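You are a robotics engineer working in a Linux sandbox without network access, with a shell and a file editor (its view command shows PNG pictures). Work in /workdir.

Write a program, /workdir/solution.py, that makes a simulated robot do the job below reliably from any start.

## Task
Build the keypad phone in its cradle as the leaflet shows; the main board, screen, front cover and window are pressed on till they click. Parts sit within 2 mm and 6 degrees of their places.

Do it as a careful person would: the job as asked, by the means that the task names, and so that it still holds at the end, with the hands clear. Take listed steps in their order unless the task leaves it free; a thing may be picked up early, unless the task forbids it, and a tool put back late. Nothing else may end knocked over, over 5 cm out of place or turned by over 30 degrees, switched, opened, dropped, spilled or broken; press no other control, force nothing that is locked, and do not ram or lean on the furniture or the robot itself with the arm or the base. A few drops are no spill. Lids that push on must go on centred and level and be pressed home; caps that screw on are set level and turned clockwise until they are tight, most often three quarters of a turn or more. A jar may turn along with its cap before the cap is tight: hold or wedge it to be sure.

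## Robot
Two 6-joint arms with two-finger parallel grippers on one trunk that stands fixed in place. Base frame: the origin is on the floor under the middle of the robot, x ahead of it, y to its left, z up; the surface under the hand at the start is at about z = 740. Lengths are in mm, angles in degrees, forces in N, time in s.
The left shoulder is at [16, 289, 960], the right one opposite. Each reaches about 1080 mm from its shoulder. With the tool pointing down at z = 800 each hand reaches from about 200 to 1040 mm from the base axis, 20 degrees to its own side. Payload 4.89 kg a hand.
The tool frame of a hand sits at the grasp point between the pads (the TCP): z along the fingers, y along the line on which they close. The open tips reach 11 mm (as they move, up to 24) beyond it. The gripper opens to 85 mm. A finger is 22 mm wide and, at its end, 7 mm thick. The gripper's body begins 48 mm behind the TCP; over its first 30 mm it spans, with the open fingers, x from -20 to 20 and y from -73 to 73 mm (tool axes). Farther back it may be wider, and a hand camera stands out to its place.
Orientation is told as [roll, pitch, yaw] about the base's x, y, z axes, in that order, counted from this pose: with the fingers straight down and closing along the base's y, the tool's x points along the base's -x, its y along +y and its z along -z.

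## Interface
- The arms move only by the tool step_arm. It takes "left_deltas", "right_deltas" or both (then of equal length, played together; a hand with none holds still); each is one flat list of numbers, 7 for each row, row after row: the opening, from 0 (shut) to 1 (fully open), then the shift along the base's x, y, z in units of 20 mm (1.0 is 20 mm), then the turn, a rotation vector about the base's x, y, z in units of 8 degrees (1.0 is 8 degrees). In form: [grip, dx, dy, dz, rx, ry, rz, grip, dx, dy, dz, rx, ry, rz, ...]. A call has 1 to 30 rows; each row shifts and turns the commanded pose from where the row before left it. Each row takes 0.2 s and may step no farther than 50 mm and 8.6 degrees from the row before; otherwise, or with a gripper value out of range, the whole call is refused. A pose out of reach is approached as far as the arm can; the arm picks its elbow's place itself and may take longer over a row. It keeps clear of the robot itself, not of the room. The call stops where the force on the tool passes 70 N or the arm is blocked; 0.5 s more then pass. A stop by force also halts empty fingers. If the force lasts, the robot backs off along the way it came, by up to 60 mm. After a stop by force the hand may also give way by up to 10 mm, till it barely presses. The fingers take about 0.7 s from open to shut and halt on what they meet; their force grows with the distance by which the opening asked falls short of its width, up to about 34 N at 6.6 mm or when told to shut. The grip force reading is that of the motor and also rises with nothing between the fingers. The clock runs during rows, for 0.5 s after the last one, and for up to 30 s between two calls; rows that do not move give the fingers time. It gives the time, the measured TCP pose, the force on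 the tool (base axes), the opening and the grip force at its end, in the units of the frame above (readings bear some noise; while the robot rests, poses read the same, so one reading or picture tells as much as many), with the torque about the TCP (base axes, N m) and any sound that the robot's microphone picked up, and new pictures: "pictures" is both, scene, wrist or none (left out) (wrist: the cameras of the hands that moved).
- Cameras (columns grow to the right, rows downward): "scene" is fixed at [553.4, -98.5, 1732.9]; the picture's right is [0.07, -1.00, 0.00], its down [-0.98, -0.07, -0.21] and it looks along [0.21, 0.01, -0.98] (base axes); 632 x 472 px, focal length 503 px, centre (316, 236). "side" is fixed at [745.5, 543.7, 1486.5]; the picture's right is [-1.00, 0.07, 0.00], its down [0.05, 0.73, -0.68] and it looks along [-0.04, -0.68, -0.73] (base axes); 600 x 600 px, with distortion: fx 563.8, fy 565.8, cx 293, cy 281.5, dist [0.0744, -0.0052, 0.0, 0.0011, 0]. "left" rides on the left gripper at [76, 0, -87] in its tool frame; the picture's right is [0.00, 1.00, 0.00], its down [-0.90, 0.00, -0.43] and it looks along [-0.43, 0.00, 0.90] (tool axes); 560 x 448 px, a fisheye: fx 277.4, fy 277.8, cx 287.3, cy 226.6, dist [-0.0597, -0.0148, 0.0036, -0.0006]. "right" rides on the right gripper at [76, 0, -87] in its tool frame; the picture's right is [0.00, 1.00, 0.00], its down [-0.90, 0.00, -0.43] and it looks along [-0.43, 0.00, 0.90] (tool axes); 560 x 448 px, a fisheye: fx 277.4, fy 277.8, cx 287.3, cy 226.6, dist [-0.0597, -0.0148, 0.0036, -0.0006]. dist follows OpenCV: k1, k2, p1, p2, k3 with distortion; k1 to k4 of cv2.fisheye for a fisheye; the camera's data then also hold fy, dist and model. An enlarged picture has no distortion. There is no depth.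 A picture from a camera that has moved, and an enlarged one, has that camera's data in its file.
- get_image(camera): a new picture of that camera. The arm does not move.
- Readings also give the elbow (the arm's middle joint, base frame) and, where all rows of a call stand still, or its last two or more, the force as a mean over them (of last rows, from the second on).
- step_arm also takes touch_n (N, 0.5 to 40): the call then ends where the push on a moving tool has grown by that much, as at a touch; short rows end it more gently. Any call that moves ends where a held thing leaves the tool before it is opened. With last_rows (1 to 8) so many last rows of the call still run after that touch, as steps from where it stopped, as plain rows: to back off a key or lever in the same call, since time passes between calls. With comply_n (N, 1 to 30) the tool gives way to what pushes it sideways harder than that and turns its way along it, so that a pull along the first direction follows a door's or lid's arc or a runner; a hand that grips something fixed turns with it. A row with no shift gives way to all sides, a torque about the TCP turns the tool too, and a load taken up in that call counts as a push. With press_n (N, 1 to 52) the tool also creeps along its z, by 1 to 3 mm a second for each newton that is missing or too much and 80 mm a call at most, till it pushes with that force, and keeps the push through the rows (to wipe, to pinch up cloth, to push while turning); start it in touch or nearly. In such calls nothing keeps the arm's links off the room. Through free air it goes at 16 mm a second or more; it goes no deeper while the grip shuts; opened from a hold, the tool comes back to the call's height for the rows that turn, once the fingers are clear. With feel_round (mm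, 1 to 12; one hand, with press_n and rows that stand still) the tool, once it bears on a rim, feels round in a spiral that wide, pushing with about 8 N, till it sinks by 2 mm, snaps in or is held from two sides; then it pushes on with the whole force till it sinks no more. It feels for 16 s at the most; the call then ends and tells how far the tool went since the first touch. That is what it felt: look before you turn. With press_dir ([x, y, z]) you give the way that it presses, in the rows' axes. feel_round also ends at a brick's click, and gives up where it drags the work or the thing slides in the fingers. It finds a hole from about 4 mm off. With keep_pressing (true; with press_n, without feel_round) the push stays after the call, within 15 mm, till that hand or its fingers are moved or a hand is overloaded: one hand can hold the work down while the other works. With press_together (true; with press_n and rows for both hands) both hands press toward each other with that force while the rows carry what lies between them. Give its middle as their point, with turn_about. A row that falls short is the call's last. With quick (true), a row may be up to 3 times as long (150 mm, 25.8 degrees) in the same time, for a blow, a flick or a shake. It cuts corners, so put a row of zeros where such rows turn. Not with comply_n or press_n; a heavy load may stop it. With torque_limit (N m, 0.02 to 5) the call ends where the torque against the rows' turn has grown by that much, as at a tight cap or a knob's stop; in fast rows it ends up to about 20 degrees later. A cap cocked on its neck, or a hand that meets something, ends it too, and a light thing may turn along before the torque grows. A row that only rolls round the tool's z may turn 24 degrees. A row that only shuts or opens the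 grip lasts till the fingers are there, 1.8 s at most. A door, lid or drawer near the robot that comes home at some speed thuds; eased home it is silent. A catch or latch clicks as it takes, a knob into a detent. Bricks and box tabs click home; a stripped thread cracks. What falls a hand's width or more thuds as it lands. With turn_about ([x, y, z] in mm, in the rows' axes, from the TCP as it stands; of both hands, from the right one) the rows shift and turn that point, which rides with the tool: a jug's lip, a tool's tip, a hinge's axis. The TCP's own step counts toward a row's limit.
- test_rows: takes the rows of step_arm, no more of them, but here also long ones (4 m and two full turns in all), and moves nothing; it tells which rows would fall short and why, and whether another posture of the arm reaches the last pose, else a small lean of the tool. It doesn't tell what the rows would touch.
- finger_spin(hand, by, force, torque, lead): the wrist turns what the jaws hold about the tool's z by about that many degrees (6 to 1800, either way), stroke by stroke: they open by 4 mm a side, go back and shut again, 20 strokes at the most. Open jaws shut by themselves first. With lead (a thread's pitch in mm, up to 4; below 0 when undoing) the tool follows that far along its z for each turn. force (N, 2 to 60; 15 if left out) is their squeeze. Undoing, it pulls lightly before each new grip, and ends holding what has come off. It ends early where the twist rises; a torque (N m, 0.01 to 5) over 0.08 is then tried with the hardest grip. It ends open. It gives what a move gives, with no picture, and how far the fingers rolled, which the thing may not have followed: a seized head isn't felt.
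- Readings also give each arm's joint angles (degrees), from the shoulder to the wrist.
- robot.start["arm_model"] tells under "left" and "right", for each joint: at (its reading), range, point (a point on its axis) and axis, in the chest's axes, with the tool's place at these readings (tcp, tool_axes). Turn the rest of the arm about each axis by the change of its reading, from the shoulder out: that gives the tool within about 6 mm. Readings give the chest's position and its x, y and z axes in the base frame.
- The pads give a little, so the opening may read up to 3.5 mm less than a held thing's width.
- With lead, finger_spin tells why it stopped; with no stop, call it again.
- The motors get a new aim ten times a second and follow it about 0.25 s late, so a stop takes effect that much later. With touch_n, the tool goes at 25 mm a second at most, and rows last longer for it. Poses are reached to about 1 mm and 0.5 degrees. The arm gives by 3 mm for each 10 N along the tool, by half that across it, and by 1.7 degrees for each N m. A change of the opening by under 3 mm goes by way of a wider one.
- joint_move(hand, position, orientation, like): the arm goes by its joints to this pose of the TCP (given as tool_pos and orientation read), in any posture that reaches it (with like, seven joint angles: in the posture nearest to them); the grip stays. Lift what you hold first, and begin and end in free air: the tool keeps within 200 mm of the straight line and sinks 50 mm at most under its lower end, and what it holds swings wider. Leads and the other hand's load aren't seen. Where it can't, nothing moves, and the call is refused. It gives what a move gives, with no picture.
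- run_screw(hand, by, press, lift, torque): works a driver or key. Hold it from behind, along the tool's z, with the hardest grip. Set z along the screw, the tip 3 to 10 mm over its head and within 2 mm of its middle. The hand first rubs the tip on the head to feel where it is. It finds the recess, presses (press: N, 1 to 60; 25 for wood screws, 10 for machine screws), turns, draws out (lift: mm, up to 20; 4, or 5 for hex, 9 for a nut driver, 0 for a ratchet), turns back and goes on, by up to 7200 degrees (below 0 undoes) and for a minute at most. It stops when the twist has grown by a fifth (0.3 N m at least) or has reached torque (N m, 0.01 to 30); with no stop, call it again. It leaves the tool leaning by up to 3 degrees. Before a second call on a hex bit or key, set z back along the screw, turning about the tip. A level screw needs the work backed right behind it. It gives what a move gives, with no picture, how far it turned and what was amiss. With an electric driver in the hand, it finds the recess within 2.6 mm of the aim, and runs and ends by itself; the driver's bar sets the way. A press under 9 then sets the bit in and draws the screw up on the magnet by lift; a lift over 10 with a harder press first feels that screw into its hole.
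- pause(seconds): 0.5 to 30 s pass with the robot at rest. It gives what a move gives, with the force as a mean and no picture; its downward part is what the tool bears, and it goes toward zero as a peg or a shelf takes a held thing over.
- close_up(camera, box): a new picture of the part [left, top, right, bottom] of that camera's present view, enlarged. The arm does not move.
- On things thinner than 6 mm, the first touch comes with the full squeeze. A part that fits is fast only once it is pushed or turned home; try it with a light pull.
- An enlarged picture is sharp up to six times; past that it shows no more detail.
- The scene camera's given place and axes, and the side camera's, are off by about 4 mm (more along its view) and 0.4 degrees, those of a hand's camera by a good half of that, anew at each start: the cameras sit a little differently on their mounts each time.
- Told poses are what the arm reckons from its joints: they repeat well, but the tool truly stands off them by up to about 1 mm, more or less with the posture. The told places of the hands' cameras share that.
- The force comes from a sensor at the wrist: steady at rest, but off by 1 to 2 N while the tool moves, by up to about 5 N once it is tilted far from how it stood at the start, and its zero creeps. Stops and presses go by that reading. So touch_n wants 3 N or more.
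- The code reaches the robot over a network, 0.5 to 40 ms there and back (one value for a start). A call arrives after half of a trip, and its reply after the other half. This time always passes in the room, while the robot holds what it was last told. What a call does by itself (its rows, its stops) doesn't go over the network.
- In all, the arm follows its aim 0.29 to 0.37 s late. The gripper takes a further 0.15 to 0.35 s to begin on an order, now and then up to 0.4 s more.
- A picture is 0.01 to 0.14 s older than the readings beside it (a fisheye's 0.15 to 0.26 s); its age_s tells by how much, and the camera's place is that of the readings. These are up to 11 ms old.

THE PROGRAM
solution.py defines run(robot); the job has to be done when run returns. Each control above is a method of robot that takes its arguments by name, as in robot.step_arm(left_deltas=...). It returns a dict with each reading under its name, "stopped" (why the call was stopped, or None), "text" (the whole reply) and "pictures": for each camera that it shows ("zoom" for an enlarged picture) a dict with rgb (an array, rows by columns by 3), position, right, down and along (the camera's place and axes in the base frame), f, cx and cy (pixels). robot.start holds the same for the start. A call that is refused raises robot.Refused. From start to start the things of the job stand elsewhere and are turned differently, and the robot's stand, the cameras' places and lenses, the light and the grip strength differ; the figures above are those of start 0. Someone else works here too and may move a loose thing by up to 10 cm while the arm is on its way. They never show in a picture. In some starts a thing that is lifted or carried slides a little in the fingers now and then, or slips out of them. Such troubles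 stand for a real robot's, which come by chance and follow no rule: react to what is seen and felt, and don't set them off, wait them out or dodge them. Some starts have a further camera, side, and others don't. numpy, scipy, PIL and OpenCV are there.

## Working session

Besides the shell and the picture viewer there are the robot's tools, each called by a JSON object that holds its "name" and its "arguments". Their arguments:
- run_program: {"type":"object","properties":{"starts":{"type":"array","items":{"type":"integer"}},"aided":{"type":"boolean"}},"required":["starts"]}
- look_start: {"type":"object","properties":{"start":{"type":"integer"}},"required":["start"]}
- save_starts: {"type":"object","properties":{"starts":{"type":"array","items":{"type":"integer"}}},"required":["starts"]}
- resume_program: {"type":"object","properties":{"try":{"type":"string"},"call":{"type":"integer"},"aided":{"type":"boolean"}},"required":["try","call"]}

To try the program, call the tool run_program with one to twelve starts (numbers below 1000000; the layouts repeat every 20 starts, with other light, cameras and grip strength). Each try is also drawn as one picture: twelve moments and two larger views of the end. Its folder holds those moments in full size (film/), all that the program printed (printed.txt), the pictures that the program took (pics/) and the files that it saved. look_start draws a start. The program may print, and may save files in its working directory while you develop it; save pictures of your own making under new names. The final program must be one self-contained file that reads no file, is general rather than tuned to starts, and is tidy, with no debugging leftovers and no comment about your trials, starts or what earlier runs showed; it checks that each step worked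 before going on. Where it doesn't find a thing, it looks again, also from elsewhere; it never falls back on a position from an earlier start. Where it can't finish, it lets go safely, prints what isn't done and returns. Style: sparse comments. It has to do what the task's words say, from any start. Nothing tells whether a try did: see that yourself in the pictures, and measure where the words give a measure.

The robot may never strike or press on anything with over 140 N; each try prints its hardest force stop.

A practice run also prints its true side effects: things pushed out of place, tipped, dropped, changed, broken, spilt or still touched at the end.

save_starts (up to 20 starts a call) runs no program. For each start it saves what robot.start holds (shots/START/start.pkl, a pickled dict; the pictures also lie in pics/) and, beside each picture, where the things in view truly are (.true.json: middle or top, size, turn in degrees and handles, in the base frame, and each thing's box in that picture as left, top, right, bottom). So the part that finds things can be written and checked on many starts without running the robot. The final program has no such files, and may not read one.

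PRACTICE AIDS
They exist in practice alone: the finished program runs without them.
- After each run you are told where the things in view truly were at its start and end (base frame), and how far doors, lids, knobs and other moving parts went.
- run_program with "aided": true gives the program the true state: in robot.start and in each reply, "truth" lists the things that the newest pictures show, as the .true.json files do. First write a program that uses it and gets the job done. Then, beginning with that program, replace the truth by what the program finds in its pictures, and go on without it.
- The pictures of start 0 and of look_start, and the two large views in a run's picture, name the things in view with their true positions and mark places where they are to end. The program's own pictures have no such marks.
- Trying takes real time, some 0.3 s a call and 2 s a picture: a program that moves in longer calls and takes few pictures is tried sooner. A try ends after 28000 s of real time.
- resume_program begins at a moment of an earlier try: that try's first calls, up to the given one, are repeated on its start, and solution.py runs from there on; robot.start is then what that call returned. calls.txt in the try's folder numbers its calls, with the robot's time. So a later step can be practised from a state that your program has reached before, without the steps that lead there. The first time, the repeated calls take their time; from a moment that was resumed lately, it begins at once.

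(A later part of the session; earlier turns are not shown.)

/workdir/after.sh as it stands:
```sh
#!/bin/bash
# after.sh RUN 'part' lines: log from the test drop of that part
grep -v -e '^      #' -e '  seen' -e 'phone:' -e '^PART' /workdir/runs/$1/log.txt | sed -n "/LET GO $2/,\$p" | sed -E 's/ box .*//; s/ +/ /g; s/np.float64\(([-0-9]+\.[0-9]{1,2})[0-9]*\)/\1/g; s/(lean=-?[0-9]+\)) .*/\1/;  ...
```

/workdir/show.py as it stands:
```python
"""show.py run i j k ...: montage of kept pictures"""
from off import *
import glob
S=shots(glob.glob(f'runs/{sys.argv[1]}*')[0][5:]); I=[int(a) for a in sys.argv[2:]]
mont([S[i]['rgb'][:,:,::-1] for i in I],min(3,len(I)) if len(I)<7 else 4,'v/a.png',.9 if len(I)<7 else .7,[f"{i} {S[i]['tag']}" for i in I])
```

{"name": "run_program", "arguments": {"starts": [1,4,7,13,17,18], "aided": true}}

```text
start 1: the program ran to its end; ended at 2594 s after 1244 calls; force stops 0; side effects: none; picture: runs/052_start1/film.png
truly, at the start (base frame, mm): back shell middle [634.0, -55.0, 745.0], turned -14.0 degrees; slim battery middle [799.0, 78.0, 754.0], turned -97.0 degrees; round loudspeaker middle [745.0, 124.0, 754.0], turned -97.0 degrees; vibration motor middle [740.0, 86.0, 754.0], turned -97.0 degrees; square camera middle [735.0, 46.0, 754.0], turned -97.0 degrees; torch lamp middle [695.0, 130.0, 754.0], turned -97.0 degrees; earpiece middle [690.0, 92.0, 753.0], turned -97.0 degrees; microphone middle [685.0, 53.0, 753.0], turned -97.0 degrees; number keypad middle [845.0, -291.0, 754.0], turned -95.0 degrees; call keypad middle [912.0, -375.0, 754.0], turned -95.0 degrees; main board middle [628.0, 101.0, 752.0], turned -97.0 degrees; small screen middle [919.0, -306.0, 753.0], turned -95.0 degrees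; front cover middle [730.0, -315.0, 749.0], turned -14.0 degrees; screen window middle [838.0, -358.0, 752.0], turned -95.0 degrees; fascia parts board middle [832.0, -325.0, 745.0], turned -95.0 degrees; red scrap tray middle [780.0, -565.0, 750.0], turned -90.0 degrees
truly, at the end (base frame, mm): back shell middle [740.0, -90.0, 757.0], turned -90.0 degrees; slim battery middle [741.0, -68.0, 756.0], turned -90.0 degrees; round loudspeaker middle [733.0, -109.0, 756.0], turned -92.0 degrees; vibration motor middle [754.0, -109.0, 756.0], turned -90.0 degrees; square camera middle [741.0, -128.0, 756.0], turned -90.0 degrees; torch lamp middle [741.0, -140.0, 756.0], turned -93.0 degrees; earpiece middle [699.0, -42.0, 747.0], turned -90.0 degrees; microphone middle [717.0, -5.0, 742.0], turned -92.0 degrees; number keypad middle [741.0, -58.0, 764.0], turned -90.0 degrees; call keypad middle [872.0, -301.0, 751.0], turned -95.0 degrees; main board middle [740.0, -90.0, 761.0], turned -90.0 degrees; small screen middle [740.0, -114.0, 762.0], turned -90.0 degrees; front cover middle [740.0, -90.0, 762.0], turned -90.0 degrees; screen window middle [740.0, -115.0, 767.0], turned -90.0 degrees; power bank lid middle [620.0, 590.0, 747.0], turned -90.0 degrees; button cap middle [638.0, 365.0, 756.0], turned -90.0 degrees
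Trouble: test drop.
Trouble: stopped in row 6 (right hand): the held thing left the tool.
Trouble: stopped in row 6 (right hand): the held thing left the tool.
Trouble: the fingers missed the back shell.
Trouble: the fingers missed the back shell.
Trouble: test drop.
Trouble: test drop.
Trouble: stopped in row 7 (right hand): the held thing left the tool.
Trouble: test drop.
Trouble: test drop.
Trouble: test drop.
Trouble: test drop.
Trouble: test drop.
Trouble: test drop.
Trouble: the microphone is not between the fingers.
Trouble: the microphone is not between the fingers.
Trouble: the microphone is not between the fingers.
Trouble: the fingers missed the microphone.
Trouble: the microphone is not between the fingers.
Trouble: the fingers missed the microphone.
Trouble: the microphone is not between the fingers.
Trouble: the fingers missed the microphone.
Trouble: the microphone is not between the fingers.
FAILED microphone
Trouble: test drop.
Trouble: the earpiece is not between the fingers.
Trouble: the earpiece is not between the fingers.
Trouble: the earpiece was not where it had been.
Trouble: the earpiece was not where it had been.
Trouble: the earpiece was not where it had been.
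Trouble: the earpiece is not between the fingers.
Trouble: the earpiece was not where it had been.
Trouble: the earpiece was not where it had been.
Trouble: the earpiece was not where it had been.
FAILED earpiece
Trouble: test drop.
Trouble: the call keypad was not where it had been.
Trouble: the call keypad was not where it had been.
Trouble: the call keypad was not where it had been.
Trouble: the call keypad was not where it had been.
Trouble: the right arm fell short.
Trouble: the right arm fell short.
Trouble: the right arm fell short.
Trouble: the call keypad is not between the fingers.
Trouble: the right arm fell short.
FAILED call keypad
Trouble: the fingers met something by the number keypad.
Trouble: test drop.
Trouble: stopped in row 5 (right hand): the held thing left the tool.
Trouble: test drop.
Trouble: test drop.
The phone is built.

start 4: the program ran to its end; ended at 2111 s after 1037 calls; force stops 0; side effects: none; picture: runs/052_start4/film.png
truly, at the start (base frame, mm): back shell middle [551.0, 46.0, 745.0], turned 172.0 degrees; slim battery middle [711.0, 273.0, 754.0], turned -70.0 degrees; round loudspeaker middle [642.0, 289.0, 754.0], turned -70.0 degrees; vibration motor middle [655.0, 253.0, 754.0], turned -70.0 degrees; square camera middle [668.0, 215.0, 754.0], turned -70.0 degrees; torch lamp middle [595.0, 272.0, 754.0], turned -70.0 degrees; earpiece middle [608.0, 236.0, 753.0], turned -70.0 degrees; microphone middle [621.0, 198.0, 753.0], turned -70.0 degrees; number keypad middle [677.0, -199.0, 754.0], turned -119.0 degrees; call keypad middle [705.0, -303.0, 754.0], turned -119.0 degrees; main board middle [548.0, 215.0, 752.0], turned -70.0 degrees; small screen middle [739.0, -242.0, 753.0], turned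 -119.0 degrees; front cover middle [588.0, -191.0, 749.0], turned -119.0 degrees; screen window middle [644.0, -258.0, 752.0], turned -119.0 degrees; small parts board middle [628.0, 243.0, 745.0], turned -70.0 degrees; charge display middle [655.0, 435.0, 754.0], turned -90.0 degrees
truly, at the end (base frame, mm): back shell middle [690.0, 10.0, 757.0], turned -90.0 degrees; slim battery middle [690.0, 32.0, 756.0], turned -90.0 degrees; round loudspeaker middle [682.0, -9.0, 756.0], turned -90.0 degrees; vibration motor middle [703.0, -9.0, 756.0], turned 90.0 degrees; square camera middle [690.0, -29.0, 756.0], turned -90.0 degrees; torch lamp middle [690.0, -41.0, 756.0], turned -90.0 degrees; earpiece middle [690.0, -42.0, 762.0], turned 90.0 degrees; microphone middle [643.0, 48.0, 742.0], turned -87.0 degrees; number keypad middle [691.0, 41.0, 764.0], turned -90.0 degrees; call keypad middle [690.0, 17.0, 764.0], turned -91.0 degrees; main board middle [690.0, 10.0, 761.0], turned -90.0 degrees; small screen middle [690.0, -14.0, 762.0], turned -90.0 degrees; front cover middle [690.0, 10.0, 762.0], turned -90.0 degrees; screen window middle [690.0, -16.0, 767.0], turned -90.0 degrees; button cap middle [588.0, 465.0, 756.0], turned -90.0 degrees; charging board middle [655.0, 497.0, 758.0], turned -90.0 degrees
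Trouble: test drop.
Trouble: test drop.
Trouble: test drop.
Trouble: test drop.
Trouble: test drop.
Trouble: test drop.
Trouble: test drop.
Trouble: stopped in row 4 (left hand): the held thing left the tool.
Trouble: stopped in row 4 (left hand): the held thing left the tool.
Trouble: stopped in row 4 (left hand): the held thing left the tool.
Trouble: stopped in row 4 (left hand): the held thing left the tool.
Trouble: test drop.
Trouble: the microphone is not between the fingers.
Trouble: the microphone is not between the fingers.
Trouble: the fingers missed the microphone.
Trouble: the microphone was not where it had been.
Trouble: the microphone was not where it had been.
Trouble: test drop.
Trouble: the fingers missed the microphone.
Trouble: the fingers missed the microphone.
Trouble: the fingers missed the microphone.
Trouble: the fingers missed the microphone.
FAILED microphone
Trouble: the earpiece is not between the fingers.
Trouble: the earpiece is not between the fingers.
Trouble: the earpiece is not between the fingers.
Trouble: the earpiece is not between the fingers.
Trouble: the earpiece is not between the fingers.
Trouble: the earpiece is not between the fingers.
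Trouble: the earpiece is not between the fingers.
Trouble: the earpiece is not between the fingers.
Trouble: test drop.
Trouble: test drop.
Trouble: test drop.
Trouble: test drop.
Trouble: test drop.
Trouble: the fingers missed the window.
The phone is built.

start 7: the program ran to its end; ended at 1829 s after 930 calls; force stops 0; side effects: none; picture: runs/052_start7/film.png
truly, at the start (base frame, mm): back shell middle [618.0, -103.0, 745.0], turned 129.0 degrees; slim battery middle [739.0, 119.0, 754.0], turned -82.0 degrees; round loudspeaker middle [674.0, 148.0, 754.0], turned -82.0 degrees; vibration motor middle [679.0, 111.0, 754.0], turned -82.0 degrees; square camera middle [685.0, 71.0, 754.0], turned -82.0 degrees; torch lamp middle [625.0, 141.0, 754.0], turned -82.0 degrees; earpiece middle [630.0, 104.0, 753.0], turned -82.0 degrees; microphone middle [635.0, 64.0, 753.0], turned -82.0 degrees; number keypad middle [744.0, -293.0, 754.0], turned -108.0 degrees; call keypad middle [791.0, -391.0, 754.0], turned -108.0 degrees; main board middle [567.0, 95.0, 752.0], turned -82.0 degrees; small screen middle [813.0, -325.0, 753.0], turned -108.0 degrees; front cover middle [655.0, -302.0, 749.0], turned -108.0 degrees; screen window middle [723.0, -358.0, 752.0], turned -108.0 degrees; small parts board middle [652.0, 107.0, 745.0], turned -82.0 degrees; fascia parts board middle [723.0, -324.0, 745.0], turned -108.0 degrees
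truly, at the end (base frame, mm): back shell middle [740.0, -90.0, 757.0], turned -90.0 degrees; slim battery middle [740.0, -68.0, 756.0], turned -90.0 degrees; round loudspeaker middle [732.0, -109.0, 756.0], turned -12.0 degrees; vibration motor middle [753.0, -109.0, 756.0], turned -90.0 degrees; square camera middle [740.0, -128.0, 756.0], turned -91.0 degrees; number keypad middle [740.0, -58.0, 764.0], turned -90.0 degrees; call keypad middle [740.0, -82.0, 764.0], turned -90.0 degrees; main board middle [740.0, -90.0, 761.0], turned -90.0 degrees; small screen middle [740.0, -114.0, 762.0], turned -90.0 degrees; front cover middle [740.0, -90.0, 762.0], turned -90.0 degrees; screen window middle [740.0, -115.0, 767.0], turned -90.0 degrees; power bank lid middle [620.0, 590.0, 747.0], turned -90.0 degrees; button cap middle [638.0, 365.0, 756.0], turned -90.0 degrees; charging board middle [705.0, 397.0, 758.0], turned -90.0 degrees; charge display middle [705.0, 335.0, 754.0], turned -90.0 degrees; fittings board middle [710.0, 365.0, 745.0], turned -90.0 degrees
Trouble: test drop.
Trouble: test drop.
Trouble: test drop.
Trouble: test drop.
Trouble: stopped in row 2 (right hand): the held thing left the tool.
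Trouble: the loudspeaker was not where it had been.
Trouble: test drop.
Trouble: the fingers missed the torch lamp.
Trouble: test drop.
Trouble: test drop.
Trouble: test drop.
Trouble: stopped in row 8 (right hand): the held thing left the tool.
Trouble: test drop.
Trouble: test drop.
Trouble: test drop.
Trouble: test drop.
Trouble: test drop.
The phone is built.

start 13: the program ran to its end; ended at 1442 s after 759 calls; force stops 0; side effects: none; picture: runs/052_start13/film.png
truly, at the start (base frame, mm): back shell middle [615.0, 10.0, 745.0], turned -33.0 degrees; slim battery middle [810.0, 277.0, 754.0], turned -86.0 degrees; round loudspeaker middle [747.0, 310.0, 754.0], turned -86.0 degrees; vibration motor middle [750.0, 272.0, 754.0], turned -86.0 degrees; square camera middle [753.0, 232.0, 754.0], turned -86.0 degrees; torch lamp middle [697.0, 306.0, 754.0], turned -86.0 degrees; earpiece middle [700.0, 268.0, 753.0], turned -86.0 degrees; microphone middle [703.0, 228.0, 753.0], turned -86.0 degrees; number keypad middle [671.0, -130.0, 754.0], turned -73.0 degrees; call keypad middle [766.0, -183.0, 754.0], turned -73.0 degrees; main board middle [637.0, 263.0, 752.0], turned -86.0 degrees; small screen middle [745.0, -116.0, 753.0], turned -73.0 degrees; front cover middle [590.0, -217.0, 749.0], turned 172.0 degrees; screen window middle [692.0, -195.0, 752.0], turned -73.0 degrees; small parts board middle [722.0, 270.0, 745.0], turned -86.0 degrees; charge display middle [705.0, 485.0, 754.0], turned -90.0 degrees
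truly, at the end (base frame, mm): back shell middle [740.0, 60.0, 757.0], turned -90.0 degrees; slim battery middle [740.0, 82.0, 756.0], turned -90.0 degrees; round loudspeaker middle [732.0, 41.0, 756.0], turned -105.0 degrees; vibration motor middle [753.0, 41.0, 756.0], turned -90.0 degrees; square camera middle [740.0, 21.0, 756.0], turned -91.0 degrees; torch lamp middle [740.0, 10.0, 756.0], turned -90.0 degrees; earpiece middle [740.0, 8.0, 762.0], turned -90.0 degrees; microphone middle [736.0, 112.0, 762.0], turned -90.0 degrees; number keypad middle [740.0, 92.0, 764.0], turned -91.0 degrees; call keypad middle [740.0, 67.0, 764.0], turned -90.0 degrees; main board middle [740.0, 60.0, 761.0], turned -90.0 degrees; small screen middle [740.0, 36.0, 762.0], turned -90.0 degrees; front cover middle [740.0, 60.0, 762.0], turned -90.0 degrees; screen window middle [740.0, 34.0, 767.0], turned -89.0 degrees; button cap middle [638.0, 515.0, 756.0], turned -90.0 degrees; charge display middle [705.0, 485.0, 754.0], turned -90.0 degrees
Trouble: the back shell was not where it had been.
Trouble: test drop.
Trouble: test drop.
Trouble: test drop.
Trouble: test drop.
Trouble: test drop.
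Trouble: test drop.
Trouble: test drop.
Trouble: test drop.
Trouble: test drop.
Trouble: test drop.
Trouble: test drop.
Trouble: test drop.
Trouble: test drop.
Trouble: test drop.
The phone is built.

start 17: the program ran to its end; ended at 1811 s after 933 calls; force stops 0; side effects: none; picture: runs/052_start17/film.png
truly, at the start (base frame, mm): back shell middle [915.0, 119.0, 745.0], turned 87.0 degrees; slim battery middle [760.0, 339.0, 754.0], turned -77.0 degrees; round loudspeaker middle [694.0, 363.0, 754.0], turned -77.0 degrees; vibration motor middle [702.0, 326.0, 754.0], turned -77.0 degrees; square camera middle [711.0, 287.0, 754.0], turned -77.0 degrees; torch lamp middle [645.0, 352.0, 754.0], turned -77.0 degrees; earpiece middle [653.0, 315.0, 753.0], turned -77.0 degrees; number keypad middle [731.0, -91.0, 754.0], turned -110.0 degrees; call keypad middle [774.0, -190.0, 754.0], turned -110.0 degrees; main board middle [592.0, 301.0, 752.0], turned -77.0 degrees; small screen middle [798.0, -124.0, 753.0], turned -110.0 degrees; front cover middle [609.0, -109.0, 749.0], turned -4.0 degrees; screen window middle [707.0, -155.0, 752.0], turned -110.0 degrees; small parts board middle [675.0, 320.0, 745.0], turned -77.0 degrees; charge display middle [705.0, 535.0, 754.0], turned -90.0 degrees; button cap middle [638.0, 565.0, 756.0], turned -90.0 degrees
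truly, at the end (base frame, mm): back shell middle [740.0, 110.0, 757.0], turned -90.0 degrees; slim battery middle [740.0, 132.0, 756.0], turned -90.0 degrees; round loudspeaker middle [732.0, 92.0, 756.0], turned -89.0 degrees; vibration motor middle [705.0, 299.0, 751.0], turned -74.0 degrees; square camera middle [740.0, 72.0, 756.0], turned -90.0 degrees; torch lamp middle [741.0, 60.0, 756.0], turned 90.0 degrees; earpiece middle [741.0, 58.0, 762.0], turned -90.0 degrees; number keypad middle [740.0, 142.0, 764.0], turned -90.0 degrees; call keypad middle [740.0, 118.0, 764.0], turned -90.0 degrees; main board middle [740.0, 110.0, 761.0], turned -90.0 degrees; small screen middle [740.0, 86.0, 762.0], turned -90.0 degrees; front cover middle [740.0, 110.0, 762.0], turned -90.0 degrees; screen window middle [740.0, 85.0, 767.0], turned -90.0 degrees; button cap middle [638.0, 565.0, 756.0], turned -90.0 degrees; charge display middle [705.0, 535.0, 754.0], turned -90.0 degrees; small parts board middle [675.0, 320.0, 745.0], turned -77.0 degrees
Trouble: test drop.
Trouble: test drop.
Trouble: test drop.
Trouble: the vibration motor was not where it had been.
Trouble: the right arm fell short.
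Trouble: the fingers met something by the vibration motor.
Trouble: the fingers missed the vibration motor.
Trouble: the vibration motor is not between the fingers.
Trouble: the fingers met something by the vibration motor.
Trouble: the fingers met something by the vibration motor.
Trouble: the fingers met something by the vibration motor.
Trouble: the fingers missed the vibration motor.
FAILED vibration motor
Trouble: test drop.
Trouble: test drop.
Trouble: test drop.
Trouble: test drop.
Trouble: test drop.
Trouble: test drop.
Trouble: test drop.
Trouble: test drop.
Trouble: test drop.
Trouble: test drop.
Trouble: test drop.
The phone is built.

start 18: the program ran to its end; ended at 2618 s after 1291 calls; force stops 0; side effects: none; picture: runs/052_start18/film.png
truly, at the start (base frame, mm): back shell middle [661.0, 88.0, 745.0], turned 115.0 degrees; slim battery middle [848.0, 269.0, 754.0], turned -84.0 degrees; round loudspeaker middle [784.0, 300.0, 754.0], turned -84.0 degrees; vibration motor middle [788.0, 262.0, 754.0], turned -84.0 degrees; square camera middle [792.0, 222.0, 754.0], turned -84.0 degrees; torch lamp middle [734.0, 294.0, 754.0], turned -84.0 degrees; earpiece middle [738.0, 256.0, 753.0], turned -84.0 degrees; number keypad middle [767.0, -192.0, 754.0], turned -101.0 degrees; call keypad middle [825.0, -283.0, 754.0], turned -101.0 degrees; main board middle [676.0, 249.0, 752.0], turned -84.0 degrees; small screen middle [839.0, -214.0, 753.0], turned -101.0 degrees; front cover middle [643.0, -204.0, 749.0], turned -54.0 degrees; screen window middle [753.0, -258.0, 752.0], turned -101.0 degrees; button cap middle [688.0, 465.0, 756.0], turned -90.0 degrees; charge display middle [755.0, 435.0, 754.0], turned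 -90.0 degrees; small parts board middle [760.0, 259.0, 745.0], turned -84.0 degrees
truly, at the end (base frame, mm): back shell middle [790.0, 10.0, 757.0], turned -90.0 degrees; slim battery middle [789.0, 33.0, 756.0], turned -90.0 degrees; round loudspeaker middle [782.0, -9.0, 756.0], turned -61.0 degrees; vibration motor middle [802.0, -9.0, 756.0], turned 90.0 degrees; square camera middle [789.0, -28.0, 756.0], turned -90.0 degrees; torch lamp middle [794.0, 2.0, 757.0], turned 93.0 degrees; earpiece middle [789.0, -42.0, 762.0], turned -90.0 degrees; number keypad middle [790.0, 42.0, 764.0], turned -90.0 degrees; call keypad middle [789.0, 18.0, 764.0], turned -90.0 degrees; main board middle [790.0, 10.0, 761.0], turned -90.0 degrees; small screen middle [790.0, -14.0, 762.0], turned -90.0 degrees; front cover middle [790.0, 10.0, 762.0], turned -90.0 degrees; screen window middle [790.0, -15.0, 767.0], turned -89.0 degrees; button cap middle [688.0, 465.0, 756.0], turned -90.0 degrees; charge display middle [755.0, 435.0, 754.0], turned -90.0 degrees; charging board middle [755.0, 497.0, 758.0], turned -90.0 degrees
Trouble: test drop.
Trouble: test drop.
Trouble: test drop.
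Trouble: stopped in row 25 (left hand): the held thing left the tool.
Trouble: test drop.
Trouble: the loudspeaker is not between the fingers.
Trouble: the loudspeaker is not between the fingers.
Trouble: the loudspeaker is not between the fingers.
Trouble: the loudspeaker is not between the fingers.
Trouble: the loudspeaker is not between the fingers.
Trouble: stopped in row 11 (left hand): the held thing left the tool.
Trouble: test drop.
Trouble: the right arm fell short.
Trouble: the right arm fell short.
Trouble: the right arm fell short.
Trouble: the right arm fell short.
Trouble: the right arm fell short.
Trouble: the right arm fell short.
Trouble: the right arm fell short.
Trouble: the right arm fell short.
Trouble: the right arm fell short.
FAILED torch lamp
Trouble: test drop.
Trouble: test drop.
Trouble: the main board is not in its seat.
Trouble: the main board is not in its seat.
Trouble: the main board is not in its seat.
Trouble: the main board is not in its seat.
Trouble: test drop.
Trouble: test drop.
Trouble: test drop.
Trouble: the earpiece was not where it had been.
Trouble: stopped in row 10 (left hand): the held thing left the tool.
Trouble: test drop.
Trouble: test drop.
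Trouble: stopped in row 9 (left hand): the held thing left the tool.
Trouble: test drop.
Trouble: test drop.
The phone is built.
```

```bash
cd /workdir; ./after.sh 052_start1 'microphone' 26; echo; ./after.sh 052_start4 'microphone' 60
```

```text
 LET GO microphone 38 mm before the seat of 103
TROUBLE test drop <139>
 changes [([710.0, -11.7, 761.6])]
 seek microphone 0.9 [709.9 -12.4 759.6 -86.3 -10.8 -8.9] 2 <140>
 locate microphone 0.9 [717.1 -5.2 741.1 87.7 0 -0. ] 
 not felt
 grip [ 0 0. 12. 2.9 6. 32. 0 ] costs [ 5.2 8.3 8.9 17.3 ] usual 25.87 <141> <142>
 open fingers 0.1 [ -11.6 0.1 -27.1 -179.7 -32. 0.1] 
TROUBLE the microphone is not between the fingers <143>
 locate microphone 0.9 [717.2 -5.3 741.1 87.8 0 -0. ] 
 not felt
 grip [ 0 0. 12. 3.0 6. 32. 0 ] costs [ 7.0 8.9 9.0 18.5] usual 26.41 <144> <145>
 open fingers 0.1 [ -12.6 0.2 -27.0 -179.7 -32.1 -0.5] 
TROUBLE the microphone is not between the fingers <146>
 locate microphone 0.9 [717.4 -5.0 741.1 87.9 0 -0. ] 
 not felt
 grip [ 0 0. 12. 2.6 6. 32. 0 ] costs [ 7.6 8.9 9.6 17.5] usual 26.9 <147> <148>
 open fingers 0.0 [-12.9 0.9 -26.4 179.7 -32. 0.3] 
TROUBLE the microphone is not between the fingers <149>
 locate microphone 0.9 [716.9 -5.3 741.1 87.8 0 -0. ] 
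 not felt
 grip [ 20. -10.3 12. 3.0 5.6 0 0. ] costs [ 8.9 10.2 10.4 20.8] usual 27.45 <150> <151>
 open fingers 0.7 [-10.6 -0.4 -27.0 160.8 0.1 -0.0] 
TROUBLE the fingers missed the microphone <152>
 locate microphone 0.9 [717.4 -5.2 741.1 87.8 0 -0. ] 
 not felt

 LET GO microphone 55 mm before the seat of 191
TROUBLE test drop <166>
 changes [] <167>
 seek microphone 0.7 [641.2 40.2 743.6 -87.1 0 -0. ] 2 <168>
 locate microphone 0.9 [642.8 40.7 741.0 -83.4 0 0. ] (5.0, 12, 3)
 not felt <169>
 grip [90. -6.5 5.0 -0.6 6. 0 0. ] costs [1.3 1.9 2.4 2.4] usual 26.18 <170>
 open fingers 0.8 [ 5.4 -0.1 -23.5 -89.9 0.1 0.3 ] 
TROUBLE the fingers missed the microphone <171>
 locate microphone 0.9 [641.9 48.7 741.0 -85.0 0 0. ] (5.0, 12, 3)
 felt 1.6 pose [641.6 48.6 742.7 -85.1 0 0. ] <172>
 grip [90. 0 5.0 -0.6 6. 32. 0 ] costs [2.5 2.8 2.9 2.9 ] usual 23.4 <173>
 open fingers 1.0 [ 10.7 0.0 -23.4 -89.9 -0.0 32. ] 
TROUBLE the fingers missed the microphone <174>
 locate microphone 0.9 [642.2 48.8 741.0 -85.2 0 0. ] (5.0, 12, 3)
 felt 1.4 pose [641.9 48.8 742.5 -85.1 0 0. ] <175>
 grip [70. -6.5 5.0 -0.6 8. 0 0. ] costs [2.8 2.9 2.9 3.5] usual 24.97 <176>
 open fingers 0.7 [ 5.4 0.8 -23.6 -69.8 0.0 -0.0] 
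TROUBLE the fingers missed the microphone <177>
 locate microphone 0.9 [642.6 47.7 741.0 88.3 0 -0. ] (5.0, 12, 3)
 felt 1.6 pose [642.3 47.6 742.7 -91.6 0 0. ] <178>
 grip [110. -13. 5.0 -0.6 8. 0 0. ] costs [3.4 4. 4.1 4.2] usual 25.0 <179>
 open fingers 0.6 [ 12.3 0.2 -23.6 -110.2 -0.0 0.2] 
TROUBLE the fingers missed the microphone
FAILED microphone <180> <181>
 locate earpiece 0.8 [607.1 240.5 744.8 -71.3 0 -0. ] 
 not felt
 grip [ 0 7.3 14.1 -0.1 9. 0 0. ] costs [0.1 0.7 1.1 1.1] usual 0.1 <182>
 open fingers 0.3 [ -6.7 -0.4 -23.8 -0.1 0.1 0 ] 
TROUBLE the earpiece is not between the fingers <183>
 locate earpiece 0.8 [607.0 240.3 744.8 -71.3 0 -0. ] 
 not felt
 grip [ 0 7.3 14.1 -0.1 9. 0 0. ] costs [1.7 1.7 1.8 1.9] usual 1.7 <184>
 open fingers 0.3 [ -6.2 -0.2 -24.1 0.1 -0.2 0 ] 
TROUBLE the earpiece is not between the fingers <185>
 locate earpiece 0.8 [607.2 240.4 744.8 -71.3 0 -0. ] 
 not felt
 grip [-20. 0 14.1 -0.6 5.8 0 0. ] costs [2.2 2.5 2.6 2.6] usual 3.3 <186> <187>
 open fingers 0.2 [ -0.0 -0.4 -23.3 19.4 -0.1 -0.1] 
TROUBLE the earpiece is not between the fingers <188>
 locate earpiece 0.8 [607.6 240.3 744.8 -71.3 0 -0. ] 
 not felt
 grip [ 0 0. 14.1 -0.6 6. -32. 0 ] costs [3.0 3.5 3.6 3.7] usual 3.8 <189> <190>
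 open fingers 0.1 [-10.9 0.7 -23.7 0.2 32.3 0.2] 
TROUBLE the earpiece is not between the fingers <191>
 locate earpiece 0.8 [607.3 240.4 744.8 -71.0 0 0. ] 
 not felt
 grip [ 20. -10.3 14.1 -0.6 5.8 0 0. ] costs [3.5 3.7 3.7 4.1] usual 4.4 <192> <193>
 open fingers 0.2 [ 11.2 0.0 -23.3 -18.4 0.1 0.1] 
TROUBLE the earpiece is not between the fingers <194>
 locate earpiece 0.7 [607.3 240.3 744.8 -71.1 0 -0. ] 
 not felt
 grip [-20. -5.1 14.1 -0.6 5.8 0 0. ] costs [4.2 4.2 4.6 4.6] usual 4.9 <195> <196>
 open fingers 0.2 [ 5.5 -0.5 -23.6 20.7 -0.0 -0.0] 
TROUBLE the earpiece is not between the fingers <197>
 locate earpiece 0.8 [607.4 240.5 744.8 -71.1 0 -0. ] 
 not felt
 grip [ 0 0. 14.1 -0.6 6. -32. 0 ] costs [4.6 4.7 5.3 5.4 ] usual 5.4 <198> <199>
 open fingers 0.2 [-10.6 -0.5 -23.6 0.8 31.8 0.2] 
TROUBLE the earpiece is not between the fingers <200>
```

```bash
cd /workdir && python3 show.py 052_start4 168 170 171 173 181 182 && cp v/a.png v/a1.png; python3 show.py 052_start1 139 140 142 151 && cp v/a.png v/a2.png; grep -n -A7 -m1 'picture 170 ' runs/052_start4/log.txt | cut -c1-190;  grep -A5 -m1 'picture 173 ' runs/052_start4/log.txt | cut -c1-190; grep -e '  kit' runs/052_start4/log.txt
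```

```text
915:    [picture 170 bare spot microphone box [243, 241, 323, 321] f 1816.6]
916-  open fingers 0.82 [  5.48  -0.16 -23.52 -89.95   0.1    0.3 ] 
917-      #635 l t=1320.6 n=3 at [637.2  39.6 767.3   6.3   0.2  -0.2] err [ 0.8 -0.4  2.7 -0.2  0.1 -0.2] F [-0.1  0.9  0.9] o=1.6 w=2.1 g=0.1  stopped in row 3 (left hand): the held thing 
918-      #636 l t=1321.8 n=3 at [637.1  39.6 767.5   6.3   0.2  -0.2] err [ 0.7 -0.4  2.9 -0.2  0.1 -0.2] F [-0.2  1.5  0.3] o=11.1 w=12.0 g=0.3   
919-TROUBLE the fingers missed the microphone
920-      #637 l t=1323.5 n=5 at [636.9  39.8 781.6   6.3   0.2  -0.2] err [-0.2  0.2 -1.   0.   0.   0. ] F [-0.1  1.6 -0.1] o=11.1 w=12.0 g=0.0   
921-PART microphone
922-      #638 l t=1325.4 n=6 at [682.7  45.2 806.1   6.3   0.2  -0.2] err [ 0.1 -0.1  0.1 -0.2  0.2 -0.2] F [-0.3  1.3 -0.2] o=0.0 w=0.0 g=33.8   
    [picture 173 bare spot microphone box [243, 247, 323, 327] f 1795.6]
  open fingers 1.0 [ 10.79   0.09 -23.43 -89.98  -0.01  32.  ] 
      #648 l t=1348.5 n=3 at [645.4  48.7 769.1   5.1  32.    0. ] err [ 0.2 -0.2  0.7  0.2 -0.  -0. ] F [-0.5  2.2  7.6] o=1.6 w=2.1 g=6.0   
      #649 l t=1350.2 n=3 at [645.4  48.9 768.3   5.   32.    0. ] err [ 0.2 -0.  -0.1  0.1 -0.  -0. ] F [-1.   2.4  0.5] o=11.1 w=12.0 g=0.0   
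TROUBLE the fingers missed the microphone
      #650 l t=1351.9 n=5 at [645.2  48.6 783.8   5.1  32.    0. ] err [-0.2 -0.3  0.4  0.1  0.   0. ] F [-1.1  2.2  0.1] o=11.1 w=12.0 g=0.0   
  kit vibration motor 0.95 [654.65 252.74 751.37 -70.94]
  kit loudspeaker 0.93 [642.25 288.64 751.17  -0.5 ]
  kit torch lamp 0.95 [594.94 271.92 751.28 -70.79]
  kit camera 0.87 [667.83 214.93 751.3   19.41]
  kit microphone 0.9 [620.8  198.4  751.38 -70.18]
  kit earpiece 0.91 [607.6  236.14 751.43 -70.84]
```

View /workdir/v/a1.png

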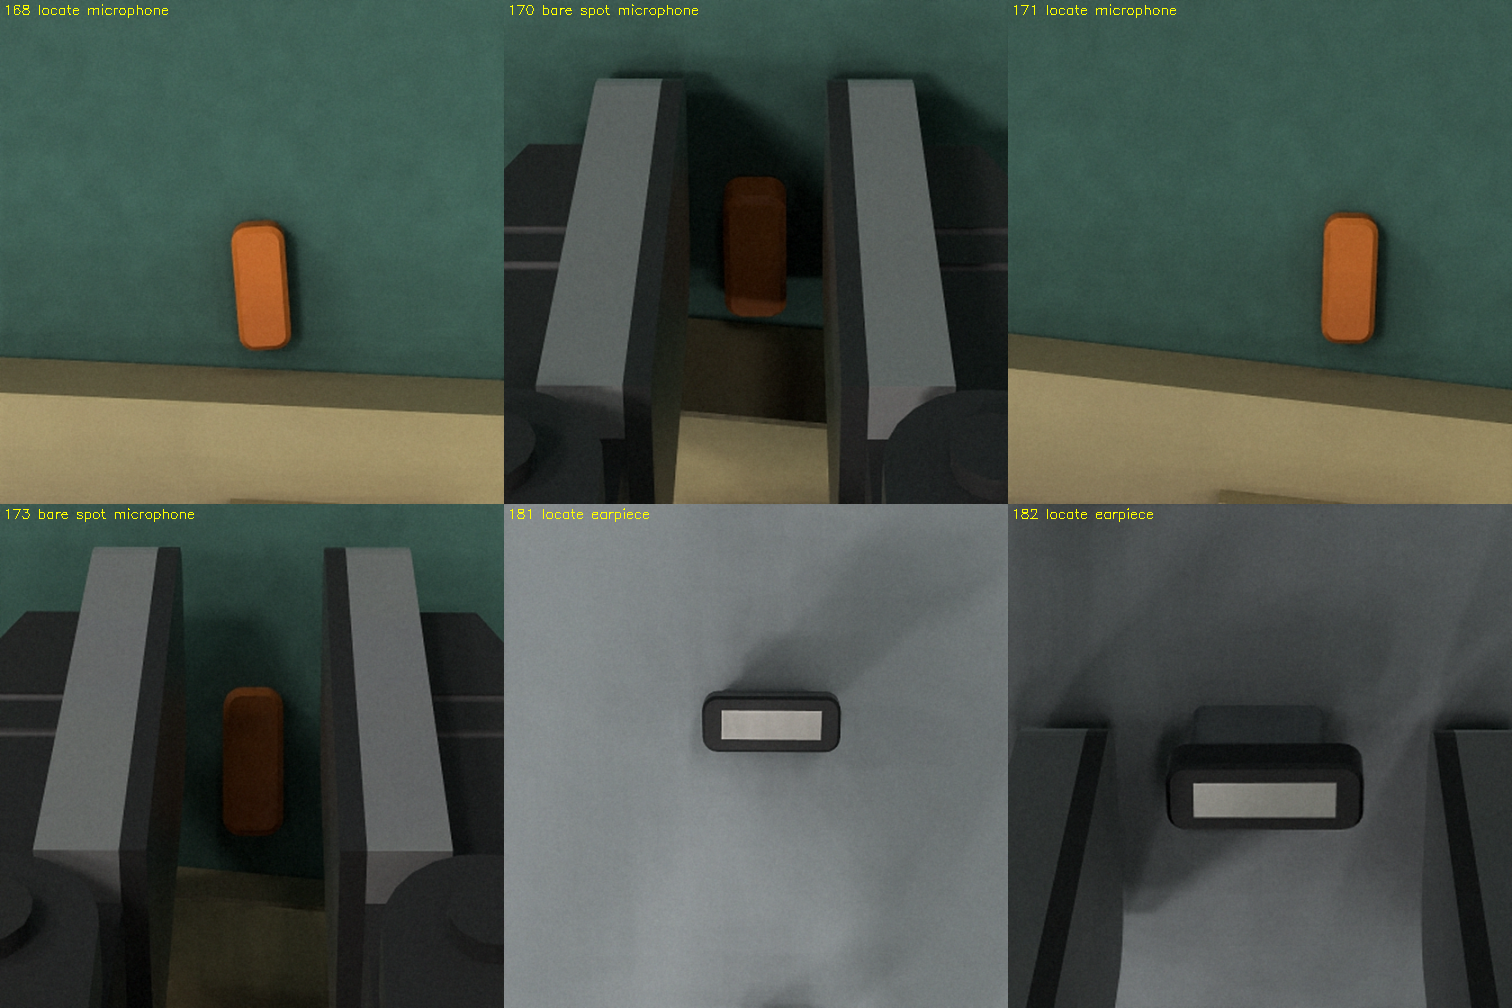

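View /workdir/v/a2.png

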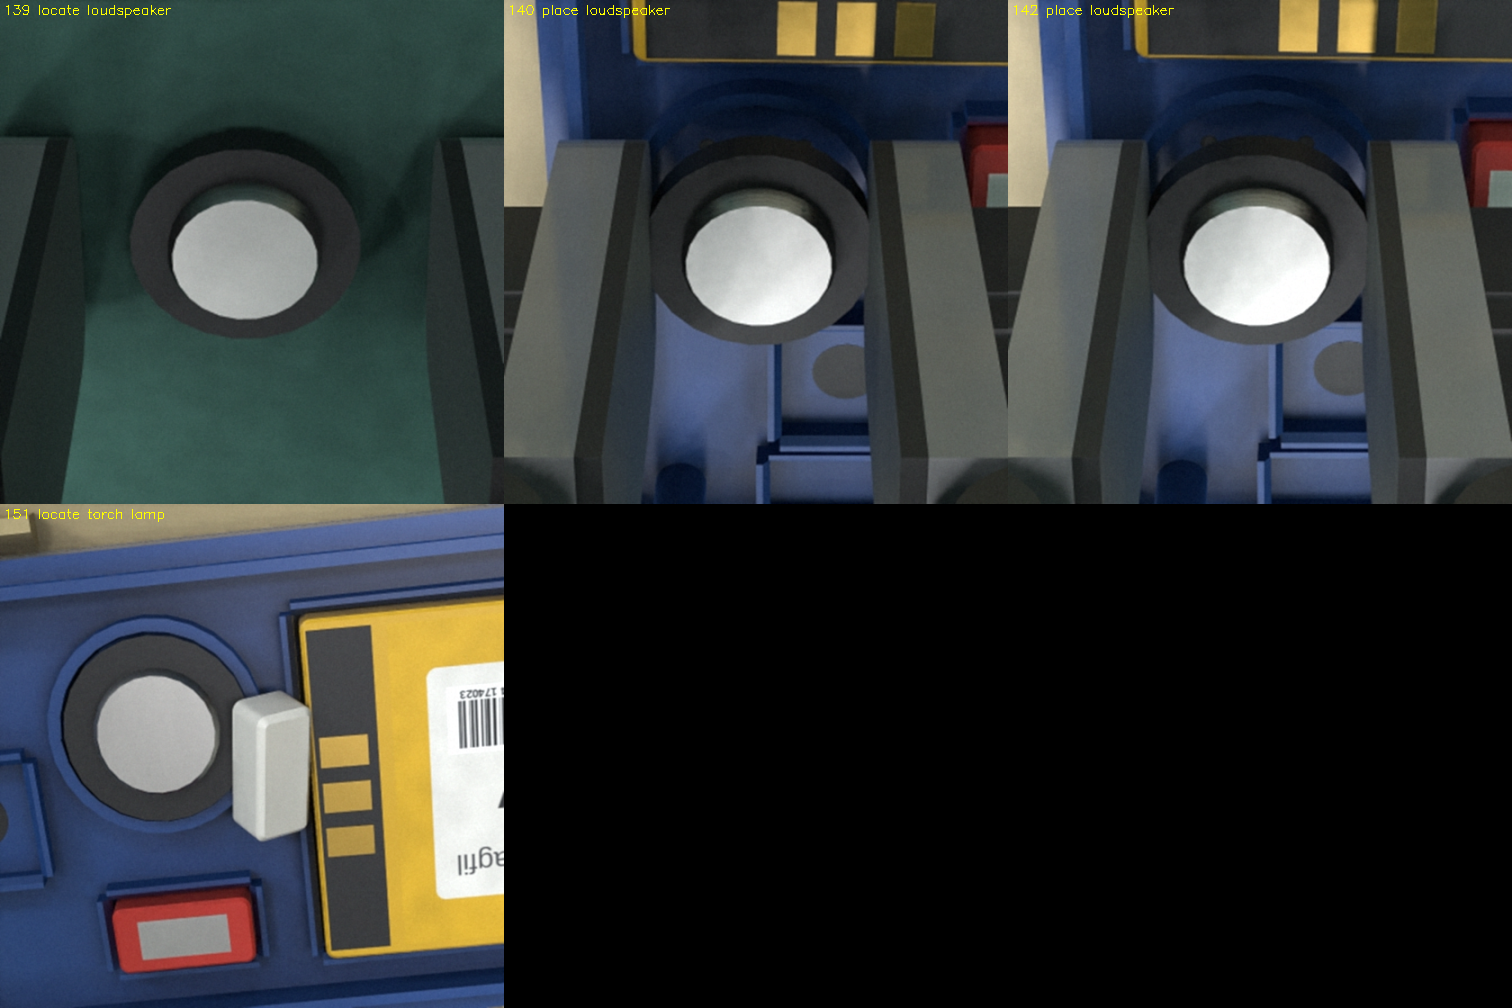

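```bash
cd /workdir && sed -i "s/glob.glob(f'runs\/{sys.argv\[1\]}\*')\[0\]\[5:\]/sys.argv[1]/" show.py; grep -h CAL runs/052_start{1,4,17,18}/log.txt | cut -c1-150; ./after.sh 052_start4 'main board' 62 | tail -n +4 | cut -c1-100
```

```text
CAL left mount [-0.6  -0.09 -1.75 -0.   -0.15  0.33] pose [739.54 -90.44 751.92 -90.03  -0.    -0.  ] median 0.046
CAL right mount [-1.39 -0.04  3.7  -0.   -0.03  0.03] pose [740.   -90.35 752.12 -89.9   -0.    -0.  ] median 0.073
CAL left mount [ 0.11  2.07 -0.75 -0.    0.05  0.08] pose [689.83  10.13 751.42 -90.34   0.    -0.  ] median 0.056
CAL right mount [ 0.76 -0.17  2.84  0.   -0.12 -0.07] pose [689.71   9.87 752.12 -90.33   0.    -0.  ] median 0.077
CAL left mount [-0.18 -2.09 -1.73 -0.   -0.07  0.26] pose [739.92 109.84 751.82 -89.83  -0.     0.  ] median 0.049
CAL right mount [ 0.81  1.58 -0.38 -0.   -0.09  0.38] pose [739.88 109.84 752.02 -90.09  -0.    -0.  ] median 0.105
CAL left mount [-0.62  1.35  2.33  0.    0.11 -0.31] pose [790.3   10.33 752.42 -89.7    0.     0.  ] median 0.042
CAL right mount [-1.93  1.56 -1.25  0.   -0.25  0.15] pose [790.25   9.68 752.02 -90.01  -0.     0.  ] median 0.058
 seek main board 0.7 [644.0 55.3 746.2 -89.9 0.6 20.7 ] 2 <104>
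 locate main board 0.7 [643.3 54.9 747.8 -90.3 0.1 22.4] 
 felt 0.1 pose [643.3 54.9 748.0 -90.3 0.1 22.4]
 grip [ 0 -47. 41.7 0.2 6. 32. -22. ] costs [4.5 4.5 6.3 6.3] usual 15.65 <105>
 open fingers 0.7 [ -50.6 -0.1 2.5 -179.6 -32.1 -0.1] 
TROUBLE stopped in row 4 (left hand): the held thing left the tool <106>
 changes [([689.7, 9.8, 760.4])]
 seek main board 0.7 [642.3 54.8 747.5 -89.4 -0.6 18.7] 2 <107>
 locate main board 0.7 [641.9 54.8 747.6 -89.8 -0.0 20.9] 
 felt 0.0 pose [642. 54.8 747.7 -89.8 -0.1 20.9]
 grip [ 0 -47. 42.0 0.2 6. 32. -21. ] costs [4.5 4.5 6.2 6.2] usual 14.35 <108>
 open fingers 0.9 [ 51.2 -0.1 2.9 0.2 -32.1 -0.0] 
TROUBLE stopped in row 4 (left hand): the held thing left the tool <109>
 changes [([689.7, 9.8, 760.4])]
 seek main board 0.7 [640.5 54.6 749.4 -89.0 -2.1 17.8] 2 <110>
 locate main board 0.7 [640.4 55. 747.0 -89.1 -0.2 20.0] 
 felt 0.4 pose [640.4 55.0 747.4 -89.0 -0.2 20.0]
 grip [ 0 -47. 42.2 0.2 6. 32. -20. ] costs [4.5 4.6 6.3 6.4] usual 13.75 <111>
 open fingers 0.9 [ 51.2 -0.3 2.9 0.0 -32.0 0.0] 
TROUBLE stopped in row 4 (left hand): the held thing left the tool <112>
 changes [([689.7, 9.8, 760.4])]
 seek main board 0.7 [639.2 55.1 748.7 -88. -1.9 16.5] 2 <113>
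 locate main board 0.7 [639.1 55.2 746.9 -88.2 -0.6 19. ] 
 felt 0.1 pose [639.1 55.2 747.1 -88.1 -0.6 19. ]
 grip [ 0 -47. 42.5 0.5 6. 32. -19. ] costs [5.2 5.3 7.1 7.3] usual 13.16 <114>
 locate main board 0.7 [640.8 86.5 747.1 -90.4 0.1 20.8] 
 felt 0.6 pose [640.9 86.6 747.7 -90.3 0.0 20.8]
 grip [ 0 -23.5 42.0 0.1 6. -32. -21. ] costs [3.6 3.8 3.8 4.1] usual 14.28 <115>
 open fingers 0.9 [ -9.0 0.0 -35.0 -179.8 32.0 -0.0] 
TROUBLE stopped in row 4 (left hand): the held thing left the tool <116>
 changes [([689.7, 9.8, 760.4])] <117>
 seek main board 0.8 [639.1 86.8 746.3 -89.7 0.6 17.1] 3 <118>
 locate main board 0.7 [638.9 87. 746.6 -90.2 -0.0 19.6] 
 felt 0.5 pose [638.9 87.0 747.1 -90.2 -0.0 19.6]
 grip [ 0 -23.5 42.2 0.5 6. -32. -20. ] costs [4.5 4.7 4.8 5. ] usual 13.85 <119>
 locate main board 0.7 [638.5 118.2 746.5 -90.3 -3.3 11.4] 
 felt 0.1 pose [638.5 118.2 746.7 -90.3 -3.3 11.4]
 grip [ 0 0. 45. -0.6 6. -32. 0 ] costs [2.2 2.2 2.3 2.4] usual 5.33 <120>
 open fingers 0.8 [ 10.8 -0.8 -20.9 179.7 32.1 -0.0]  <121>
 locate main board 0.9 [548.5 214.7 750.7 -70.9 0 -0. ] 
 felt -0.0 pose [548.5 214.7 750.6 -70.9 0 -0. ]
 grip [ 0 0. 45. -3.2 9. 0 0. ] costs [0. 0.7 0.9 0.9] usual 0.0 <122>
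 open fingers 0.9 [ 0.2 -0.2 -18.4 0.2 0 0. ]  <123>
 in hand 0.9 [-0.0 -0.2 0.2 0.0 0.2 0.5] w 45.2 10.6 <124> <125>
 in hand 0.9 [-0. -0.0 -0.0 0.0 0.2 0.5] w 45.2 10.0
 DOWN main board [ 0.2 0.0 1.9 0.0 -0.0 -0.0] F [0.7 0.6 0.1] <126>
 INSPECT main board 0.9 0.9 [ 0.4 -0.0 -0.1]
 HEARD snap 487
 TAP main board 0.4 True
 press 8 0.0 [-1.6 2.6 8.5] True <127>
 locate screen 0.9 [ 738.8 -242.2 750.1 -119.0 0 0. ] 
 felt 1.0 pose [ 738.8 -242.1 751.2 -119. 0 -0. ]
 grip [ 0 0 36 0 9 0 0] costs [0. 0.7 0.7 0.7] usual 0.0 <128>
 open fingers 0.7 [ -0.0 -0.1 -22.6 0.1 -0.2 -0.2 ]  <129>
 LET GO screen 96 mm before the seat of 232
TROUBLE test drop <130>
 changes [([689.7, 9.8, 761.6])] <131>
 seek screen 0.8 [ 705.3 -112.6 748.4 -107.5 0 0. ] 3 <132>
 locate screen 0.9 [ 710.7 -113.0 739.0 -107.5 0 0. ] 
```

```bash
cd /workdir && grep -v -e '^      #' -e '^    \[pic' runs/052_start4/log.txt | sed -n '/PART microphone/,/LET GO mic/p' | grep -e locate -e TROUBLE -e seek -e felt | cut -c1-100 | head -24; awk '/picture 119 /,/picture 120 /' runs/052_start4/log.txt | head -2 | cut -c1-100; awk '/picture 118 /,/picture 119 /' runs/052_start4/log.txt | grep '#' | tail -6 | cut -c1-150
```

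```text
  locate microphone 0.84 [621.93 206.   744.81 -70.92  -0.     0.  ] moved [-6.77  3.65 -6.57 -0.75]
  not felt
TROUBLE the microphone is not between the fingers
  locate microphone 0.87 [621.87 205.74 744.79 -70.91   0.     0.  ] moved [ 0.22 -0.14 -0.02  0.01]
  not felt
TROUBLE the microphone is not between the fingers
  locate microphone 0.91 [621.69 205.91 744.78 -70.86   0.     0.  ] moved [-0.21 -0.11 -0.01  0.05]
  not felt
TROUBLE the fingers missed the microphone
  locate microphone 0.05 [619.32 207.2  744.82 -37.92   0.     0.  ] moved [-2.   -1.82  0.04 32.93]
  seek microphone 0.49 [483.04  84.14 747.12 -79.88  -0.    -0.  ] 10
TROUBLE the microphone was not where it had been
  locate microphone 0.86 [485.2   83.6  741.13 -79.79  -0.    -0.  ] moved [ 0.91  2.02 -5.99  0.08]
  felt -1.4 pose [485.63  83.65 739.74 -79.69  -0.    -0.  ]
  locate microphone 0.0 [540.   -40.   741.12   0.     0.     0.  ] moved [ 0.    0.    1.12 99.  ] 
  seek microphone 0.94 [518.95 -31.67 742.92 -80.21   0.    -0.  ] 2
TROUBLE the microphone was not where it had been
  locate microphone 0.97 [519.92 -31.23 741.08 -80.76  -0.     0.  ] moved [-0.27  1.03 -1.84 -0.54]
  felt -1.07 pose [520.17 -31.2  740.02 -81.    -0.     0.  ]
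  locate microphone 0.94 [642.83  40.78 741.05 -83.49   0.     0.  ] moved [-0.45  1.63 -2.55  3.64]
  not felt
TROUBLE the fingers missed the microphone
  locate microphone 0.94 [641.97  48.79 741.06 -85.09  -0.     0.  ] moved [-8.05  0.06  0.01 -1.6 ]
  felt 1.65 pose [641.69  48.69 742.72 -85.1   -0.     0.  ]
    [picture 119 locate main board box [213, 45, 353, 280] f 541.8]
  locate main board 0.76 [638.59 118.27 746.57 -90.36  -3.37  11.48] moved [ 4.97 -0.46 -0.6  -0.11]
      #445 l t=931.0 n=18 at [623.   20.2 789.7  -0.2   0.2  -0.2] err [-0.   0.1 -0.3  0.1  0.2 -0.2] F [0.  1.2 0. ] o=0.0 w=0.0 g=33.1   
      #446 l t=937.4 n=30 at [623.3  19.9 763.7  -0.2   0.1  -0.2] err [ 0.3 -0.2  1.8  0.1  0.1 -0.1] F [0.5 0.6 0.7] o=0.0 w=0.0 g=33.6 {'touch_n': 
      #447 l t=938.7 n=3 at [623.1  19.9 764.7  -0.2   0.1  -0.2] err [ 0.1 -0.2 -0.5  0.1  0.1 -0.1] F [ 0.2  1.  -0.2] o=0.0 w=0.0 g=33.1   
      #448 l t=942.4 n=15 at [623.7  56.2 765.4  -0.2   0.1  -0.3] err [ 0.5 -0.1  0.3  0.1  0.1 -0.2] F [ 0.2 -0.5 -0.3] o=0.0 w=0.0 g=32.7   
      #449 l t=944.3 n=6 at [623.5  56.4 785.1  -0.2   0.1  -0.2] err [ 0.2  0.1 -0.1  0.1  0.1 -0.1] F [-0.4  1.2 -1.4] o=0.0 w=0.0 g=33.0   
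      #450 l t=948.0 n=15 at [639.4 163.  806.1  89.6   0.1  -0.1] err [ 0.2 -0.3  0.1 -0.1  0.1 -0.1] F [ 0.   0.3 -0.5] o=60.0 w=60.8 g=0.2   
```

```bash
cd /workdir && python3 show.py 052_start4 116 119 120 && cp v/a.png v/a1.png
```

```text
(no output)
```

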